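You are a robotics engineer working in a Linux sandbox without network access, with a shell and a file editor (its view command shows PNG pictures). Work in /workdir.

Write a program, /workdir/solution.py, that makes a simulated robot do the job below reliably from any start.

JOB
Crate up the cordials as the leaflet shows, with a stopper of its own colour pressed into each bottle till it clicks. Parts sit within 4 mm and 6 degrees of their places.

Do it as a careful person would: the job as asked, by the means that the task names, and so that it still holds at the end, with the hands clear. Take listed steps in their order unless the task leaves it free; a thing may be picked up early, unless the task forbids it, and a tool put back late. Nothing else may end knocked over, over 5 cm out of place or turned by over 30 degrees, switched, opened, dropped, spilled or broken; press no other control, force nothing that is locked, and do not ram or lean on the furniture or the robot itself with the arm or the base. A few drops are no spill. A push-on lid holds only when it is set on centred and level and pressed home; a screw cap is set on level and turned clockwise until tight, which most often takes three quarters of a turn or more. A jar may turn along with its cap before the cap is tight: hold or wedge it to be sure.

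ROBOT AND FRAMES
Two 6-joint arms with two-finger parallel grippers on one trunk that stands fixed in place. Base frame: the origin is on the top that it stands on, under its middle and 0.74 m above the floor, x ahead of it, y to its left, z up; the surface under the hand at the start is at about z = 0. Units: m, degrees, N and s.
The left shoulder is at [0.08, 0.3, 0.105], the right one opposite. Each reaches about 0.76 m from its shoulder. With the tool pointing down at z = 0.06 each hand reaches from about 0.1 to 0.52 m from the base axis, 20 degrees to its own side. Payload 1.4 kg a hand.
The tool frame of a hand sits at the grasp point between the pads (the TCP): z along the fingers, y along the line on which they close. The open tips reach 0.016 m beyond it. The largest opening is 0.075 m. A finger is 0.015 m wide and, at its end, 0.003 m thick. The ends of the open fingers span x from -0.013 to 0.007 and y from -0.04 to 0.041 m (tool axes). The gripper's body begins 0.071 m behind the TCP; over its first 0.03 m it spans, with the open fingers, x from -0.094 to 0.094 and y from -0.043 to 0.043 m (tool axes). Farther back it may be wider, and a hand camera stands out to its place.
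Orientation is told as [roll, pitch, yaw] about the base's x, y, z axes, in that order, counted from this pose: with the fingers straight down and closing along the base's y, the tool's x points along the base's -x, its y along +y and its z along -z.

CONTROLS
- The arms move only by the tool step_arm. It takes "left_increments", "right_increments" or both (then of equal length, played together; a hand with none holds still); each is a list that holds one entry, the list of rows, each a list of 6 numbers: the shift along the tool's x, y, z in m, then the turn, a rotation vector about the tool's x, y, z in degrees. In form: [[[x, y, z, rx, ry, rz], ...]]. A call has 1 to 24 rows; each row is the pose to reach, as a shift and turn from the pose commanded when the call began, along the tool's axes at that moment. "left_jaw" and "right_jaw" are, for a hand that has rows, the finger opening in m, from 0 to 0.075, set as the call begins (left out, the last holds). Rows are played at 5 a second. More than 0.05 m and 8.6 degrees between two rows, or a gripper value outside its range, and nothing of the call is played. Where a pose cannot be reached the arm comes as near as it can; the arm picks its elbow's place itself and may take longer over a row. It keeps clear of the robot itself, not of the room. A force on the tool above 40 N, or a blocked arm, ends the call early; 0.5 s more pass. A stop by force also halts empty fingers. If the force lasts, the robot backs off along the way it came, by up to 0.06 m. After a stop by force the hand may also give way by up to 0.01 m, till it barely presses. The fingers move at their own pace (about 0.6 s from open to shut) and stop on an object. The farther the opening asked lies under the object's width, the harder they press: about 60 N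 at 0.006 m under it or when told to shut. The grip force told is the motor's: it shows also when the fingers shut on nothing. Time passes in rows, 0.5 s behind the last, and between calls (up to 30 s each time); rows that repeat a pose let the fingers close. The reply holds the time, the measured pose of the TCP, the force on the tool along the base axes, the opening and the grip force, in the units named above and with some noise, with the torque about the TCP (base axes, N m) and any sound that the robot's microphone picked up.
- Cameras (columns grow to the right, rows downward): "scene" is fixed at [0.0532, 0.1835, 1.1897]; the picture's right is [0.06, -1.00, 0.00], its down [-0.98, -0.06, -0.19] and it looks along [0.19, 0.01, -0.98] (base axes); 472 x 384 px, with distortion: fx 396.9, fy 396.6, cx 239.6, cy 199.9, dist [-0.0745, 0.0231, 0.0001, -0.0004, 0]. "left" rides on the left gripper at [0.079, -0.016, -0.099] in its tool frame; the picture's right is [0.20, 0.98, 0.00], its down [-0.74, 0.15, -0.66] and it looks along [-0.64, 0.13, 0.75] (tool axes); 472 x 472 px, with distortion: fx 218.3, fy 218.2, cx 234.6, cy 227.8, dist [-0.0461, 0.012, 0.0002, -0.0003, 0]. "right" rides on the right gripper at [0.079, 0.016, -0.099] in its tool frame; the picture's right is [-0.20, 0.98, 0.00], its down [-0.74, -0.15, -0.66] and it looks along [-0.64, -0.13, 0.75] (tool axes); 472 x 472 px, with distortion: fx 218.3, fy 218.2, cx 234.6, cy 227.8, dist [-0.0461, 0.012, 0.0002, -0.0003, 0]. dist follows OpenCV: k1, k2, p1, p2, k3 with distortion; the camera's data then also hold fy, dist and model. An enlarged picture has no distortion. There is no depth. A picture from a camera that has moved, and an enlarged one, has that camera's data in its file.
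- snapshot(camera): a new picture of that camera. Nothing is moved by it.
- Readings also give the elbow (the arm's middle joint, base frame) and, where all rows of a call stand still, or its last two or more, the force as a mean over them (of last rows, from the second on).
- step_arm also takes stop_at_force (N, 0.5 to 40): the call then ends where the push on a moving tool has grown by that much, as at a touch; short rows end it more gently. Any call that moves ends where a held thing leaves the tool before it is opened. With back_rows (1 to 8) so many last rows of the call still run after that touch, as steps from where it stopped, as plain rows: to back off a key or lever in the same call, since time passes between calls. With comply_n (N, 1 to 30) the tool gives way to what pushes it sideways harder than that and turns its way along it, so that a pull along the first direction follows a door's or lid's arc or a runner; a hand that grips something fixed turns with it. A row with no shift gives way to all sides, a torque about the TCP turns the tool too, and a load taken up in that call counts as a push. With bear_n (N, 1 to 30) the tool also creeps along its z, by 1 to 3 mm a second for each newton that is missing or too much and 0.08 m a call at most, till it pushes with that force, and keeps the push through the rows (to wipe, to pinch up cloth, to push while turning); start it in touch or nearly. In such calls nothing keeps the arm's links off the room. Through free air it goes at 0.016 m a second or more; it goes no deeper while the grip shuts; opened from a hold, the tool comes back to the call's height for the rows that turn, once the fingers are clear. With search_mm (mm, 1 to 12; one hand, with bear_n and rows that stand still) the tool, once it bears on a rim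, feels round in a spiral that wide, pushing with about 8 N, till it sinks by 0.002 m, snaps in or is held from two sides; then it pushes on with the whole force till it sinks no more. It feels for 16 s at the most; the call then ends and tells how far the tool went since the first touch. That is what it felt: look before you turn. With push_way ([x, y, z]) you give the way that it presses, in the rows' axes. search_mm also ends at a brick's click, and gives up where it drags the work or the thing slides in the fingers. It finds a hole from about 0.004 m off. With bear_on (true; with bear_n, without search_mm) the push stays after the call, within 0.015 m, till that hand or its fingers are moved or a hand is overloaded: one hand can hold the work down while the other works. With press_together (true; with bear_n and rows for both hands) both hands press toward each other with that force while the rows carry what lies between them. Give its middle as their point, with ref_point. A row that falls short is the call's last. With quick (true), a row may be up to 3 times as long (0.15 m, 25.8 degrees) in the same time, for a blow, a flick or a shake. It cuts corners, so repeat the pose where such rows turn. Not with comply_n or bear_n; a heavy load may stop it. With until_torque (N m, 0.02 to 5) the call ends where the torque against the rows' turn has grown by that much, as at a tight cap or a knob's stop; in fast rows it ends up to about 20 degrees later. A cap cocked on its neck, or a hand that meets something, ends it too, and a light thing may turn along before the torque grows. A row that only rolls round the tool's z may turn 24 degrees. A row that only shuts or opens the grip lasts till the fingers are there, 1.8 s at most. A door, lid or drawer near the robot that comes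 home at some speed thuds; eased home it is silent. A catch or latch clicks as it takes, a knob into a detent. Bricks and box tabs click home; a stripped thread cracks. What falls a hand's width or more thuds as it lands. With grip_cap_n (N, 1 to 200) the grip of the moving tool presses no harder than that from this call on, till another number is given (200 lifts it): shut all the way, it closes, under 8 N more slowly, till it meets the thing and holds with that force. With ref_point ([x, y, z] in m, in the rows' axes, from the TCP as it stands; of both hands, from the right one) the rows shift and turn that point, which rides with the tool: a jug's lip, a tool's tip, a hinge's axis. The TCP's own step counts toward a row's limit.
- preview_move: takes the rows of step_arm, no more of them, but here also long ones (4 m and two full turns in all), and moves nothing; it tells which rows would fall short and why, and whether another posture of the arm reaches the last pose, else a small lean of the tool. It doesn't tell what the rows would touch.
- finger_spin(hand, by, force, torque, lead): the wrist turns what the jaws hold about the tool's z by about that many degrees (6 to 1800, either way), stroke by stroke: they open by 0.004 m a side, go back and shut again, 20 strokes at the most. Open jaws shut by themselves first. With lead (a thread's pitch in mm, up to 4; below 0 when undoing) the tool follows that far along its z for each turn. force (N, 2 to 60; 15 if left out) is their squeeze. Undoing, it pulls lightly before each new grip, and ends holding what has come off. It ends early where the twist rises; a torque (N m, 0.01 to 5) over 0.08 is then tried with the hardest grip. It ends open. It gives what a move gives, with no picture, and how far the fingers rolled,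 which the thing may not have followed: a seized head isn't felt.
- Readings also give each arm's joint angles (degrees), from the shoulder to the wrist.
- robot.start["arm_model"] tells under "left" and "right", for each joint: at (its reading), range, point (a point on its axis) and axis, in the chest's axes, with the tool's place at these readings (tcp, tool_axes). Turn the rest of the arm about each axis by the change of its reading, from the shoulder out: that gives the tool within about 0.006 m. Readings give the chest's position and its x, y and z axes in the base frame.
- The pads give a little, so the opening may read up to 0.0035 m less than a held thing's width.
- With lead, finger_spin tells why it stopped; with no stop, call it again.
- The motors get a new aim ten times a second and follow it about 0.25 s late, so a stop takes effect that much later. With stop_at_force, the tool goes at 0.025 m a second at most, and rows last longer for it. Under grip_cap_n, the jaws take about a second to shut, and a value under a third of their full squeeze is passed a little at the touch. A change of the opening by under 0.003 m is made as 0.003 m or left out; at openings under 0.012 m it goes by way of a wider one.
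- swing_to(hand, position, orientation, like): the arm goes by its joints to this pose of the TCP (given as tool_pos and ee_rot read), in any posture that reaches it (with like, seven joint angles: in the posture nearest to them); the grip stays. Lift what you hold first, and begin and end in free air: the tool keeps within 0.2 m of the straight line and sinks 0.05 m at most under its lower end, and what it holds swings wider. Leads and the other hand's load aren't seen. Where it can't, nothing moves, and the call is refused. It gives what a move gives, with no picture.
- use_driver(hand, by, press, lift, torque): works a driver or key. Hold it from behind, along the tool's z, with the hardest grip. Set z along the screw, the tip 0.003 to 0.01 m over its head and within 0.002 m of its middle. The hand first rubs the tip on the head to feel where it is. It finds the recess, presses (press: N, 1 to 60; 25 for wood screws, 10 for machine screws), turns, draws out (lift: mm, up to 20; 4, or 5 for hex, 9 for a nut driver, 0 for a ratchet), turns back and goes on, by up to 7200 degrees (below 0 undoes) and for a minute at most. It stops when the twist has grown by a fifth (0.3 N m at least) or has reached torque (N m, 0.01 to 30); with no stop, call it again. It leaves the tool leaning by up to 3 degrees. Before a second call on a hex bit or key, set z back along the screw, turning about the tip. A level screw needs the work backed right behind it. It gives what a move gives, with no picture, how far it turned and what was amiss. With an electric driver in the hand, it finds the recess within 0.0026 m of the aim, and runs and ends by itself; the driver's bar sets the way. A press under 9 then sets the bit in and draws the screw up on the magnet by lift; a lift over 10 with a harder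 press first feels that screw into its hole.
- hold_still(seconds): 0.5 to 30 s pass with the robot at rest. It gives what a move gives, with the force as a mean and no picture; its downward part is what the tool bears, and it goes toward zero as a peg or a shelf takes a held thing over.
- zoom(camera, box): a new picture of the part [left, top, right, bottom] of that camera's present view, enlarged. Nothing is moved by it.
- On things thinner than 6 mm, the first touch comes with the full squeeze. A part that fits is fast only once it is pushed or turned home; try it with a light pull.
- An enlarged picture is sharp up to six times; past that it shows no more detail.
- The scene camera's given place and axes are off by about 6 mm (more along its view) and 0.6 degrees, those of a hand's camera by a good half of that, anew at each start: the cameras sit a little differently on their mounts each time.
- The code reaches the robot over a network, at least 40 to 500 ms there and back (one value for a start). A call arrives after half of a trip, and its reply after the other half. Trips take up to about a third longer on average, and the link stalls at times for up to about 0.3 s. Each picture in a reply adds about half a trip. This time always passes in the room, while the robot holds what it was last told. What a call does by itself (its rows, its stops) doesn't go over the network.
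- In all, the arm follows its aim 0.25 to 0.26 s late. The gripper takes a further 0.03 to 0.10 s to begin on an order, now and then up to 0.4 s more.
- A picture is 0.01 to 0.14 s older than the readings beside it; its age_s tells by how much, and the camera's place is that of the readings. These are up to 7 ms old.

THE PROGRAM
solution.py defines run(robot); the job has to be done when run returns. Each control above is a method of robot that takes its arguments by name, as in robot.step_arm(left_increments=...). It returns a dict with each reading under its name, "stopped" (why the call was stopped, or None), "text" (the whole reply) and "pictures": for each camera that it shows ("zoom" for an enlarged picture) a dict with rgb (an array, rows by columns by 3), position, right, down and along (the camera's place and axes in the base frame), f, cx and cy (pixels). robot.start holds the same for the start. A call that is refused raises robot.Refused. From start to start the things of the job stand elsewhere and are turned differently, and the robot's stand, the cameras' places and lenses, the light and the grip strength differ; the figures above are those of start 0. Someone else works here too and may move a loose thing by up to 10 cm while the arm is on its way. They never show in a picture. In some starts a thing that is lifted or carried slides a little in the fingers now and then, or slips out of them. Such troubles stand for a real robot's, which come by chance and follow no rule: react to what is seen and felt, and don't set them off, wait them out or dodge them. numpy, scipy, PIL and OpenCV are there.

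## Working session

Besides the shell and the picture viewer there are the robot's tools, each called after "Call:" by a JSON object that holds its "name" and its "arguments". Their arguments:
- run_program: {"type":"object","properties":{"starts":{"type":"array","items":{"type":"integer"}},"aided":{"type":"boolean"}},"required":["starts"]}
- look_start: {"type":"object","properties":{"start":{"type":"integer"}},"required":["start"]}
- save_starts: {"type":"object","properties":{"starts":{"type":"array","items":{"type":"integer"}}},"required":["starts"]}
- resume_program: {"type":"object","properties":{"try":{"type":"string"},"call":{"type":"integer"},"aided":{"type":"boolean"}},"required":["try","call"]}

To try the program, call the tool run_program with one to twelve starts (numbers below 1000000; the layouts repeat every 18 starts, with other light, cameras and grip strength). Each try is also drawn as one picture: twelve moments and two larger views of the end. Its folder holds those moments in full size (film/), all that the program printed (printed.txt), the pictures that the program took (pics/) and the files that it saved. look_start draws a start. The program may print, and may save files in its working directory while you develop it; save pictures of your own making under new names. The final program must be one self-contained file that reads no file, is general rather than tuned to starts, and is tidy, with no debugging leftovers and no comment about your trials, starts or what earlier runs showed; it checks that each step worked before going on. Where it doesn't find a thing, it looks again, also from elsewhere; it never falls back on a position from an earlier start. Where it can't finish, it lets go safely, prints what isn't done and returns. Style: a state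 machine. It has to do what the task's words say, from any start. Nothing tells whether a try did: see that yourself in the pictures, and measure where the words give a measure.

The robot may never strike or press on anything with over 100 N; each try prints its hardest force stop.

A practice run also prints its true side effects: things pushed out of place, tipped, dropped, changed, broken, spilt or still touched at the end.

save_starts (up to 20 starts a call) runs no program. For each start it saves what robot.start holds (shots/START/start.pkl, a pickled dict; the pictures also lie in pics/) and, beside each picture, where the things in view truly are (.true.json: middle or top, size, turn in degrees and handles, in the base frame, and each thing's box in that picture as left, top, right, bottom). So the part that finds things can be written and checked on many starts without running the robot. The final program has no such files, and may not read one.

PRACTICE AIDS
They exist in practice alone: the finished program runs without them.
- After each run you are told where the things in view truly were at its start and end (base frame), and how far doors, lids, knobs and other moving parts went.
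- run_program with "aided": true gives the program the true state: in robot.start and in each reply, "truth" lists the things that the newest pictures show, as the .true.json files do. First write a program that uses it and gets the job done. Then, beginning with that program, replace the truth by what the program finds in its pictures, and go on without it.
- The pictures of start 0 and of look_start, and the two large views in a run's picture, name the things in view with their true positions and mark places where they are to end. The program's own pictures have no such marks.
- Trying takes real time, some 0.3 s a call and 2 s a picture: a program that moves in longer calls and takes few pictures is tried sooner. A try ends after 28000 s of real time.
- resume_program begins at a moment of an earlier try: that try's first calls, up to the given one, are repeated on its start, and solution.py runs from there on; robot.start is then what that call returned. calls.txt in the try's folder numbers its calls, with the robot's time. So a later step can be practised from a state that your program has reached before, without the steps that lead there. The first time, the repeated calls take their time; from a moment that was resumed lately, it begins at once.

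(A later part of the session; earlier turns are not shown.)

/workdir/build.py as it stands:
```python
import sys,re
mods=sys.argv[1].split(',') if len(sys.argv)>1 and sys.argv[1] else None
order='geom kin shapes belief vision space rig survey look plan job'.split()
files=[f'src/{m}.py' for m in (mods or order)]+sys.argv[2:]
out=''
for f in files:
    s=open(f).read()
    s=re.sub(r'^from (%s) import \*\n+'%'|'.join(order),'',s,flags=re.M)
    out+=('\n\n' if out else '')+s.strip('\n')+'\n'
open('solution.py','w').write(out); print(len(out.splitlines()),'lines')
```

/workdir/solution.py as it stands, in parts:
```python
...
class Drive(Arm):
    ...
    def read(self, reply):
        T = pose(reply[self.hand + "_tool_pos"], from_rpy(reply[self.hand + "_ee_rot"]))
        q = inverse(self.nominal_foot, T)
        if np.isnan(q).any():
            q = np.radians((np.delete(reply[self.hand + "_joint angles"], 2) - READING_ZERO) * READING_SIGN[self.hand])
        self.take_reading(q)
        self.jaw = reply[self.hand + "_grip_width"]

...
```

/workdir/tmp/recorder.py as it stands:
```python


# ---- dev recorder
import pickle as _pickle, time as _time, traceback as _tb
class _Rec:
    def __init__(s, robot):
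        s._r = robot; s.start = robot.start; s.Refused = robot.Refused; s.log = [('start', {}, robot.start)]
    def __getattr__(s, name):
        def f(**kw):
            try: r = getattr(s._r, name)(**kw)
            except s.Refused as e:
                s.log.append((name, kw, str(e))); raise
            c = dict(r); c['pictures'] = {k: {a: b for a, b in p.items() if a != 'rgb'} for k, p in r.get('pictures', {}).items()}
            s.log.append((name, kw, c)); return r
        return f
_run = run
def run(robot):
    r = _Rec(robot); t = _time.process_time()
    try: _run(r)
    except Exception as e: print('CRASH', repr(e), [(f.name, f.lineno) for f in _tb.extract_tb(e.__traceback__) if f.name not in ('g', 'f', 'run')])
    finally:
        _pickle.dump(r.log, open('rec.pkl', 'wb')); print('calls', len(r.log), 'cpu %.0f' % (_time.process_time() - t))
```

```bash
cd /workdir && cat src/job.py
```

```text
from plan import *

# ---------------------------------------------------------------- the job


class Place(Spot):
    """Where a part belongs, and the part once it is there."""

    def __init__(self, kind, flavour, local, bearer, entries):
        super().__init__(local, bearer, entries)
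        self.kind, self.flavour, self.thing, self.reseats = kind, flavour, None, 0
        self.name = f"{flavour} {kind}" if flavour else kind

    def seats(self, thing):
        """Whether a thing is seen to sit in this place."""
        T, leeway = inv(self.pose) @ thing.pose, max(0.7 + 0.3 * self.reseats, 1)
        shift = apply(T, UP * thing.shape.height / 2) - UP * thing.shape.height / 2
        aside = 0.003 if self.kind == "bottle" else 0.004
        return norm(shift[:2]) < aside * leeway and shift[2] < 0.003 * leeway and tilt_of(T) < 5 * DEG


class Job:
    """The state machine: each state does one step, checks it, and returns the next state.

    prepare > search > choose > approach > reach > grasp > lift > carry > align > lower > (stand or press) > release >
    verify, and on with choose till inspect > report. The crate goes grasp > draw > release. A trouble leads to
    recover, and too many in a row lead to give_up.
    """
    MOST_TROUBLES, MOST_LEGS = 9, 80
    MOST_PUSH = {"long divider": 9, "short divider": 9, "bottle": 5, "stopper": 5}
    SNAP_PUSHES = (20, 28, 36, 44, 52)

    def __init__(self, robot):
        self.rig = Rig(robot)
        self.survey, self.pilot = Survey(self.rig), Pilot(self.rig)
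        self.lookout = Lookout(self.rig, self.pilot, self.survey)
        self.crate, self.crate_home = self.survey.crate, None
        self.stages, self.leg, self.legs, self.troubles = [], None, 0, 0

    def run(self):
        state = self.prepare
        while state:
            try:
                state = state()
            except (Trouble, ValueError, IndexError) as trouble:
                print(f"Trouble: {trouble}.")
                self.troubles += 1
                if self.troubles < self.MOST_TROUBLES:
                    state = self.recover
                else:
                    state = self.give_up if self.troubles < self.MOST_TROUBLES + 3 else self.report

    # -- getting to know the table

    def prepare(self):
        for arm in self.rig.arms.values():
            self.pilot.rise(arm)
        return self.search

    def search(self):
        """Looks for all that is missing. A missing stopper does not hold up the steps before its own."""
        self.lookout.hunt()
        if self.crate.found and not self.stages:
            self.stages = self.lay_out()
        missing = [thing.name for thing in self.survey.missing() if thing.kind != "stopper"]
        if missing:
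            raise Trouble("not found: " + ", ".join(missing))
        if self.leg and self.leg.arm.load:
            self.aim_leg()
            self.post_other_arm(self.leg.arm.joints)
            return self.carry
        return self.choose

    def lay_out(self):
        """The places in the leaflet's order. The row that is farther from the nearer arm is the back row."""
        crate = self.crate
        foot = min((arm.foot.value[:3, 3] for arm in self.rig.arms.values()), key=lambda p: norm(p - crate.middle))
        far_x, far_y = np.where(apply(inv(crate.pose), foot)[:2] > 0, -1, 1)
        wall, slot = Crate.height - Crate.floor, Divider.height - Divider.slot_end
        stages = [[Place("long divider", None, pose(UP * Crate.floor), crate, (wall,))],
                  [Place("short divider", None, flat_pose(side * Crate.row, 0, np.pi / 2, Crate.floor), crate,
                         (Divider.height, wall, slot)) for side in (far_x, -far_x)]]
        for row in (far_y, -far_y):
            stages.append([Place("bottle", ("apple", "rhubarb", "plum")[k * row],
                                 pose((k * Crate.pitch, row * Crate.row, Crate.floor)), crate, (Divider.height, wall))
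                           for k in (far_x, 0, -far_x)])
        return stages + [[Place("stopper", cell.flavour, pose(UP * 0.151), None, (Stopper.plug,))
                          for cell in stages[2] + stages[3]]]

    def places(self):
        return [place for stage in self.stages for place in stage]

    def cells(self):
        return self.stages[2] + self.stages[3]

    # -- choosing the next move

    def candidates(self, place):
        """The parts that may go into a place: one that is there already, else all of its kind that are left."""
        used = [other.thing for other in self.places()]
        things = [thing for thing in self.rig.known() if thing.name == place.name and thing not in used]
        return [thing for thing in things if norm((thing.pose - place.pose)[:3, 3]) < 0.025] or things

    def best_legs(self, place):
        """Legs for this place and for the next one of its kind, with the parts shared out in the cheapest way."""
        alike = [other for other in self.places() if other.name == place.name and not other.thing]
        places = sorted(alike, key=lambda other: other is not place)
        planners = [Planner(self.rig, thing) for thing in self.candidates(place)]
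        legs = [[planner.first_leg(goal) for goal in places[:len(planners)]] for planner in planners]
        choices = [[row[0]] + other[1:] for row, other in zip(legs, legs[::-1])]
        return min(choices, key=lambda choice: (choice[0] is None, sum(map(price_of, choice))), default=[None])

    def packed_bottles(self):
        """Stand-ins for the bottles as they will be in the crate."""
        return [(Bottle(cell.flavour), cell.pose) for cell in self.cells()]

    def hemmed_stoppers(self):
        """The stoppers beside the crate, with the price of taking each now and once the bottles are in."""
        for stopper in self.survey.stoppers:
            if stopper.known and stopper.bearer is None and norm(stopper.middle - self.crate.middle) < 0.2:
                planners = Planner(self.rig, stopper), Planner(self.rig, stopper, self.packed_bottles())
                yield stopper, *(min(planner.table(spot_of(stopper)).min(), NO_WAY) for planner in planners)

    def rescue_leg(self):
        """A leg that takes a stopper out into the open, before the bottles would bar the way to it."""
        for stopper, now, later in self.hemmed_stoppers():
            if later > now + 4:
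                planner, packed = Planner(self.rig, stopper), Planner(self.rig, stopper, self.packed_bottles())
                spots = planner.free_spots(12, stopper.shape.halts(1))
                spots.sort(key=lambda spot: spot.price + packed.table(spot).min() + planner.table(spot).min())
                return next(filter(None, map(planner.first_leg, spots[:3])), None)
        return None

    def crate_leg(self):
        """A short pull on the crate that brings the dividers' places and the stoppers within easy reach."""
        crate, now = self.crate, self.crate.pose
        home = now if self.crate_home is None else self.crate_home
        places = {place.name: place for place in self.stages[0] + self.stages[1] if not place.thing}.values()

        def price(T):
            crate.place.value = T
            prices = [price_of(leg) for place in places for leg in self.best_legs(place)]
            prices += [min(early + 4, later) for _, early, later in self.hemmed_stoppers()]
            crate.place.value = now
            return sum(max(price - 3, 0) for price in prices)

        least, best, planner = price(now) - 2.5, None, Planner(self.rig, crate)
        shifts = np.r_[np.zeros((1, 3)), circle(0.037, 0, np.radians([180, 135, -135, 90, -90, 0])),
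                       circle(0.024, 0, np.radians([0, 90, 180, 270]))]
        turns = turn(2, np.radians([0, 12, -12, 23, -23]))
        for T in [pose(shift) @ home @ turned for turned in turns for shift in shifts]:
            way = [now @ twist(untwist(inv(now) @ T) * share) for share in (0.35, 0.7, 1)]
            if least > 0 and min(map(planner.room, way)) > min(0.012, planner.room(now) - 0.002):
                cost = price(T)
                leg = planner.first_leg(Spot(T)) if cost < least else None
                if leg and cost + max(leg.price - 4, 0) < least:
                    least, best = cost + max(leg.price - 4, 0) - 0.3, leg
        return best

    def choose(self):
        """Plans the next leg of the first stage that is not complete."""
        for cell, mouth in zip(self.cells(), self.stages[4]):
            mouth.bearer = cell.thing
        wanting = next(filter(None, ([place for place in stage if not place.thing] for stage in self.stages)), None)
        if self.leg and self.leg.failures:
            self.leg.thing.failed_ways.append((self.leg.arm, self.leg.hold))
        self.leg, self.legs = None, self.legs + 1
        if not wanting:
            return self.inspect
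        if self.legs > self.MOST_LEGS:
            return self.give_up
        if "divider" in wanting[0].kind:
            self.leg = self.crate_leg()
        if wanting[0].kind != "stopper":
            self.leg = self.leg or self.rescue_leg()
        for place in sorted(wanting, key=lambda place: place.reseats * place.in_neck):
            self.leg = self.leg or self.best_legs(place)[0]
        if not self.leg:
            for thing in self.candidates(wanting[0]):
                if thing.bearer is None:
                    self.survey.lose(thing)
            raise Trouble(f"no way is found to bring the {wanting[0].name} to its place")
        return self.approach

    # -- taking a thing

    def taking_pose(self, height=0.0):
        """The tool's pose with the fingers round the thing, or so high above that."""
        return lifted(self.leg.thing.pose @ self.leg.taking @ self.leg.hold.tool, height)

    def setting_pose(self, height=0.0):
        """The tool's pose with the thing at its target, or so high above that."""
        leg = self.leg
        tool = inv(leg.thing.place.value) if leg.arm.load else leg.hold.tool
        return lifted(leg.target.pose @ leg.setting @ leg.slant @ tool, height)

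    def target_points(self):
        """The corners of a box about the place where the held thing enters its target."""
        target, span = self.leg.target, np.array([-1, 1]) * (0.02 if self.leg.thing.kind == "stopper" else 0.04)
        return apply(target.pose, corners(span, span, target.rise + span / 2))

    def post_other_arm(self, *postures):
        """Has the other arm watch the target, clear of these postures and of the way on from the last of them."""
        leg, arm = self.leg, self.leg.arm
        goal = arm.posture_for(self.setting_pose(leg.target.rise))
        busy = np.r_[postures, np.linspace(postures[-1], goal, 5)]
        face = leg.target.pose[:3, 1] * ("divider" in leg.thing.kind)
        self.lookout.stand_by(self.rig.other(arm), busy, self.target_points(), sample_points(leg.thing), face)

    def approach(self):
        """Brings the hand over the thing, and looks on the way whether anything has been moved."""
        leg, arm = self.leg, self.leg.arm
        hover = arm.posture_for(self.taking_pose(HOVER))
        over = self.pilot.overhead(arm, hover)
        self.post_other_arm(arm.joints, over, hover)
        self.pilot.fly(arm, over, leg.hold.opening)
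        if not self.lookout.all_in_place(("scene", arm.hand)):
            return self.search
        if self.has_moved():
            return self.choose
        self.pilot.go(arm, hover)
        return self.reach

    def has_moved(self):
        """Whether the thing is no longer as the leg was planned for."""
        change = untwist(inv(self.leg.planned) @ self.leg.thing.pose)
        return norm(change[:3]) > 0.012 or norm(change[3:]) > 12 * DEG

    def reach(self):
        """From just above the thing, makes sure of it and puts the fingers round it."""
        arm, thing = self.leg.arm, self.leg.thing
        if sum(self.lookout.look([thing], (arm.hand, "scene"), thorough=True)[thing]) <= 0:
            self.survey.lose(thing.root)
            raise Trouble(f"the {thing.name} is not where it was")
        if self.has_moved():
            return self.choose
        arm.settle(self.taking_pose(HOVER), tolerance=0.002)
        arm.glide(self.taking_pose(), 0.008)
        verdicts = self.lookout.look([thing], (arm.hand,), strict=not self.leg.source.in_neck)[thing]
        if sum(verdicts) < 0 or arm.distance_to(self.taking_pose()) > 0.015:
            raise Trouble(f"the {thing.name} is not between the fingers")
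        arm.settle(self.taking_pose(), tolerance=0.001)
        if arm.distance_to(self.taking_pose()) > 0.006:
            raise Trouble(f"the fingers do not get round the {thing.name}")
        return self.grasp

    def grasp(self):
        """Shuts the fingers, and checks the grip by their opening."""
        leg, arm, thing, hold = self.leg, self.leg.arm, self.leg.thing, self.leg.hold
        pads = pose(apply(inv(hold.tool), hold.point))
        off = untwist(inv(arm.pose @ pads) @ self.taking_pose() @ pads) * [1, 0, 1, 0, 1, 0]
        arm.grip(0.0)
        if abs(arm.jaw - hold.width + 0.001) > min(0.005, 0.45 * hold.width):
            raise Trouble(f"the fingers did not close on the {thing.name}")
        thing.put(arm.pose @ pads @ twist(off) @ inv(pads) @ inv(hold.tool),
                  spread([0.0015, 0.0003, 0.0015], np.radians([0.7, 2, 0.7])), arm, arm.pose @ pads)
        arm.load, arm.held_width, self.rig.heard = thing, arm.jaw, ""
        set_in = leg.target.bearer and thing.flavour and norm((thing.pose - leg.target.pose)[:3, 3]) < 0.015
        if set_in and leg.target.reseats < 2 + (thing.kind == "bottle") and tilt_of(thing.pose) < 10 * DEG:
            leg.setting = turn(2, yaw_of(inv(leg.target.pose) @ thing.pose))
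            return self.lower
        return self.draw if thing is self.crate else self.lift

    def draw(self):
        """Draws the crate over the table."""
        arm, rim = self.leg.arm, apply(self.crate.place.value, corners((-0.09, 0.09), (0,), (Crate.height,)))
        if self.crate_home is None:
            self.crate_home = self.leg.source.pose
        for _ in range(3):
            arm.glide(self.setting_pose(), 0.006)
            self.lookout.look([self.crate], (arm.hand, "scene"))
            if norm(arm.miss(self.setting_pose(), rim)).max() < 0.004:
                break
        self.leg.target = Spot(flat_pose(*self.crate.pose[:2, 3], yaw_of(self.crate.pose)))
        return self.release

    def lift(self):
        """Lifts the held thing clear of the spot that it is at, and checks how it is held."""
        leg, arm, thing = self.leg, self.leg.arm, self.leg.thing
        spot = min((leg.source, leg.target), key=lambda spot: norm((spot.pose - thing.pose)[:2, 3]))
        lack = (spot.pose - thing.pose)[2, 3] + spot.rise + 0.006
        arm.glide(lifted(arm.pose, np.clip(lack, 0.002, 0.1)), 0.008, push=0, learn=0)
        verdicts = self.lookout.look([thing], CAMERAS if leg.failures else (arm.hand, "scene"), strict=True)[thing]
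        if sum(verdicts) < 0 and not leg.retreats:
            raise Trouble(f"the {thing.name} is not seen in the fingers")
        if thing.kind == "bottle" and spot is leg.source and leg.slide > 0.008:
            print(f"The {thing.name} has slid in the fingers and is taken anew.")
            leg.target, leg.setting, leg.slant = leg.source, leg.taking, np.eye(4)
            return self.lower
        return self.carry if self.lookout.all_in_place(("scene",)) and self.crate.found else self.search

    # -- setting a thing down

    def aim_leg(self):
        """Aims the held thing at its target or, where that has proved too hard, at any spot that takes it."""
        leg, planner = self.leg, Planner(self.rig, self.leg.thing)
        if not leg.retreats and planner.redirect(leg, [leg.target]):
            return
        leg.failures, halts = max(leg.failures, leg.MOST_FAILURES), leg.thing.shape.halts()
        if planner.redirect(leg, [leg.source] * (not leg.source.in_neck) + planner.free_spots(24, halts)):
            return
        if not (halts and planner.redirect(leg, planner.free_spots(24, [planner.hanging()]))):
            raise Trouble(f"the {leg.thing.name} can't be set down as it is held")

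    def carry(self):
        """Brings the held thing over its target. After a failure the other arm first makes room anew."""
        leg, arm = self.leg, self.leg.arm
        self.aim_leg()
        if leg.failures:
            self.post_other_arm(arm.joints)
        postures = self.pilot.space(arm).solve(self.setting_pose(leg.target.rise + np.array([0.012, 0.006, 0])))
        self.pilot.go(arm, postures[np.isnan(postures[:, 0]).argmin()])
        return self.align

    def key_points(self):
        """The points of the held thing that have to be in line, in the tool's frame."""
        half = getattr(self.leg.thing.shape, "half", 0.0)
        return apply(self.leg.thing.place.value, [(-half, 0, 0), (half, 0, 0)])

    def height(self):
        """How far the held thing is above its target."""
        return self.leg.arm.miss(self.setting_pose(), self.key_points())[:, 2].mean()

    def measure(self):
        """Looks at the held thing and at what bears its target with all cameras, and returns the verdicts."""
        leg, hand, bearer = self.leg, self.leg.arm.hand, self.leg.target.bearer
        things, X = [leg.thing] + [bearer] * bool(bearer), np.r_[sample_points(leg.thing), self.target_points()]
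        return self.lookout.look(things, (hand, OTHER[hand], "scene"), X, strict=True)

    def align(self):
        """Measures the held thing against its target, and corrects till it is right above it."""
        leg, arm, bearer = self.leg, self.leg.arm, self.leg.target.bearer
        if not self.lookout.all_in_place(("scene",) if bearer else ("scene", arm.hand)):
            return self.search
        for _ in range(4):
            verdicts = self.measure()
            if sum(verdicts[leg.thing]) < 0:
                if leg.retreats:
                    break
                raise Trouble(f"the {leg.thing.name} is not seen in the fingers")
            if bearer and sum(verdicts[bearer]) + sum(verdicts[bearer.root]) < 0:
                self.survey.lose(bearer.root)
                return self.search
            miss = arm.miss(self.setting_pose(leg.target.rise), self.key_points())
            if norm(miss[:, :2]).max() > 0.025:
                raise Trouble(f"the {leg.thing.name} is far off its target")
            arm.settle(self.setting_pose(leg.target.rise), self.key_points())
            if norm(miss).max() < 0.003:
                break
        return self.lower

    def lower(self):
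        """Lowers the held thing step by step. Where it is held up, it is by turns pushed a little and aimed anew."""
        leg, arm, entries = self.leg, self.leg.arm, (*self.leg.target.entries, 0.0, -1.0)
        wanted = lowest = self.height()
        tries, aside, stride = 0, np.eye(4), 0.024
        for _ in range(50):
            height, off = self.height(), norm(arm.miss(aside @ self.setting_pose(), self.key_points())[:, :2].mean(0))
            lowest, tries = (height, 0) if height < lowest - 0.005 else (lowest, tries)
            if tries > 6 or height < -0.008:
                break
            if leg.thing.kind == "bottle" and leg.target.bearer and height < 0.015:
                return self.stand
            if height - wanted < 0.005:  # it follows: go on, in short steps past each entry
                wanted = min(wanted, height + 0.002)
                entry = max(entry for entry in entries if entry - 0.004 < max(wanted, height))
                wanted = max(wanted - stride, min(entry + 0.003, wanted - 0.005)) if entry >= 0 else wanted - 0.005
                arm.glide(aside @ self.setting_pose(wanted), 0.006, learn=0.5 * (wanted > entries[0]), push=0)
            elif height < (0.03 if leg.retreats and not leg.target.bearer else 0.007):  # it has landed
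                arm.glide(self.setting_pose(height - 0.002), learn=0, push=5)
                return self.press if leg.target.in_neck and leg.finishes else self.release
            elif arm.push == 0 and off < 0.0025:  # it is held up though in line
                wanted, push = height - 0.007, min(1 + 1.5 * tries, self.MOST_PUSH[leg.thing.kind])
                arm.glide(aside @ self.setting_pose(wanted), 0.006, learn=0, push=push)
            else:  # it may have tipped in the fingers: ease off, look, and level it at its higher end
                tries, stride = tries + 1, 0.01
                aside = pose(circle(0.002 * (tries > 1), 0, np.array([2.4 * tries]))[0])
                arm.glide(aside @ self.setting_pose(height + 0.005), learn=0, push=0)
                self.measure()
                top = arm.miss(self.setting_pose(), self.key_points())[:, 2].max()
                arm.settle(aside @ self.setting_pose(max(top, height + 0.005)), self.key_points(), 0.001)
                wanted = self.height()
        raise Trouble(f"the {leg.thing.name} does not go into its place")

    def stand(self):
        """Stands a bottle in the middle of its cell. It is let go just as it touches: a push would slide it aside."""
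        arm = self.leg.arm
        arm.glide(self.setting_pose(0.01), 0.006, learn=0, push=0)
        self.measure()
        arm.settle(self.setting_pose(0.006), self.key_points())
        arm.glide(self.setting_pose(), 0.004, learn=0)
        arm.grip(self.leg.hold.opening)
        return self.release

    def press(self):
        """Presses a stopper harder and harder till it snaps in."""
        arm = self.leg.arm
        try:
            for push in self.SNAP_PUSHES:
                if not self.rig.heard:
                    arm.pulse(self.setting_pose(self.height()), push)
        except Trouble:
            if arm.lost_load:
                raise
        return self.release

    def release(self):
        leg, arm, thing = self.leg, self.leg.arm, self.leg.thing
        arm.let_go(leg.hold.opening)
        thing.bearer = leg.target.bearer
        self.survey.suppose(thing, leg.target.pose @ leg.setting, 0.6)
        arm.glide(lifted(arm.pose, HOVER), 0.01, learn=0)
        return self.verify

    def verify(self):
        """Checks that the thing sits in its place; for a stopper, that it has clicked."""
        arm, thing, target = self.leg.arm, self.leg.thing, self.leg.target
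        if sum(self.lookout.look([thing], (arm.hand, OTHER[arm.hand], "scene"), thorough=True)[thing]) < 0:
            self.survey.lose(thing)
            raise Trouble(f"the {thing.name} is not seen where it was set down")
        if isinstance(target, Place) and self.leg.finishes:
            if not (self.rig.heard if target.in_neck else target.seats(thing)):
                target.reseats += 1
                raise Trouble(f"the {thing.name} " + ("did not click" if target.in_neck else "does not sit right"))
            thing.seat(target.local[2, 3])
            target.thing, self.troubles = thing, 0
        return self.choose

    # -- when a step has failed

    def recover(self):
        """Goes on with what is still held, else frees the hand."""
        leg = self.leg
        if leg is None:
            return self.search
        arm, leg.failures = leg.arm, leg.failures + 1
        if arm.load and not arm.lost_load and arm.load is not self.crate:
            return self.lift
        dropped = arm.load
        if dropped:
            self.survey.lose(dropped)
        arm.let_go(max(leg.hold.opening, arm.jaw))
        self.pilot.climb(arm)
        if dropped:
            return self.trace
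        return self.search if self.survey.missing() else self.choose

    def trace(self):
        """Looks whether what has slipped out came down on the leg's target or source."""
        leg, thing = self.leg, self.leg.thing
        for spot, turned in ((leg.target, leg.setting), (leg.source, leg.taking)):
            if spot.bearer:
                thing.bearer = spot.bearer
                self.survey.suppose(thing, spot.pose @ turned, 1)
                if sum(self.lookout.look([thing], CAMERAS, thorough=True)[thing]) > 0:
                    return self.choose
                thing.bearer, thing.found = None, False
        return self.search

    # -- the end

    def withdraw(self):
        for arm in self.rig.arms.values():
            self.pilot.fly(arm, self.pilot.parked(arm, 15 * DEG))

    def inspect(self):
        """Looks the crate over from three sides. A bottle that has been pushed off its place is set right."""
        self.withdraw()
        X = np.r_[sample_points(self.crate), [mouth.thing.middle for mouth in self.stages[4]]]
        for arm in self.rig.arms.values():
            self.lookout.stand_by(arm, self.rig.other(arm).joints[None], X, X, np.zeros(3))
        verdicts = self.lookout.look([place.thing for place in self.places()], CAMERAS)
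        for cell in self.cells():
            if not cell.seats(cell.thing):
                cell.thing, cell.reseats = None, cell.reseats + 1
                return self.choose
        for place in self.places():
            if sum(verdicts[place.thing]) < 0:
                place.thing = None
        self.withdraw()
        return self.report

    def give_up(self):
        """Sets down what is held right where it is, and takes the hands away."""
        for arm in self.rig.arms.values():
            wanted = arm.pose
            while arm.load and not arm.lost_load and (arm.pose - wanted)[2, 3] < 0.007:
                wanted = lifted(wanted, -0.005)
                arm.glide(wanted, learn=0, push=0)
            if arm.load:
                self.survey.lose(arm.load)
                arm.let_go(self.leg.hold.opening)
                self.pilot.rise(arm)
        self.withdraw()
        return self.report

    def report(self):
        undone = [place.name for place in self.places() if not place.thing] if self.stages else ["everything"]
        print(f"Not done: {', '.join(undone)}." if undone else "The crate is packed and all bottles are stoppered.")


def run(robot):
    Job(robot).run()
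```

```bash
cd /workdir && ./py build.py "" tmp/trace.py tmp/recorder.py && wc -l solution.py && ./py -c "import ast;ast.parse(open('solution.py').read());print('ok')"
```

```text
3016 lines
3016 solution.py
ok
```

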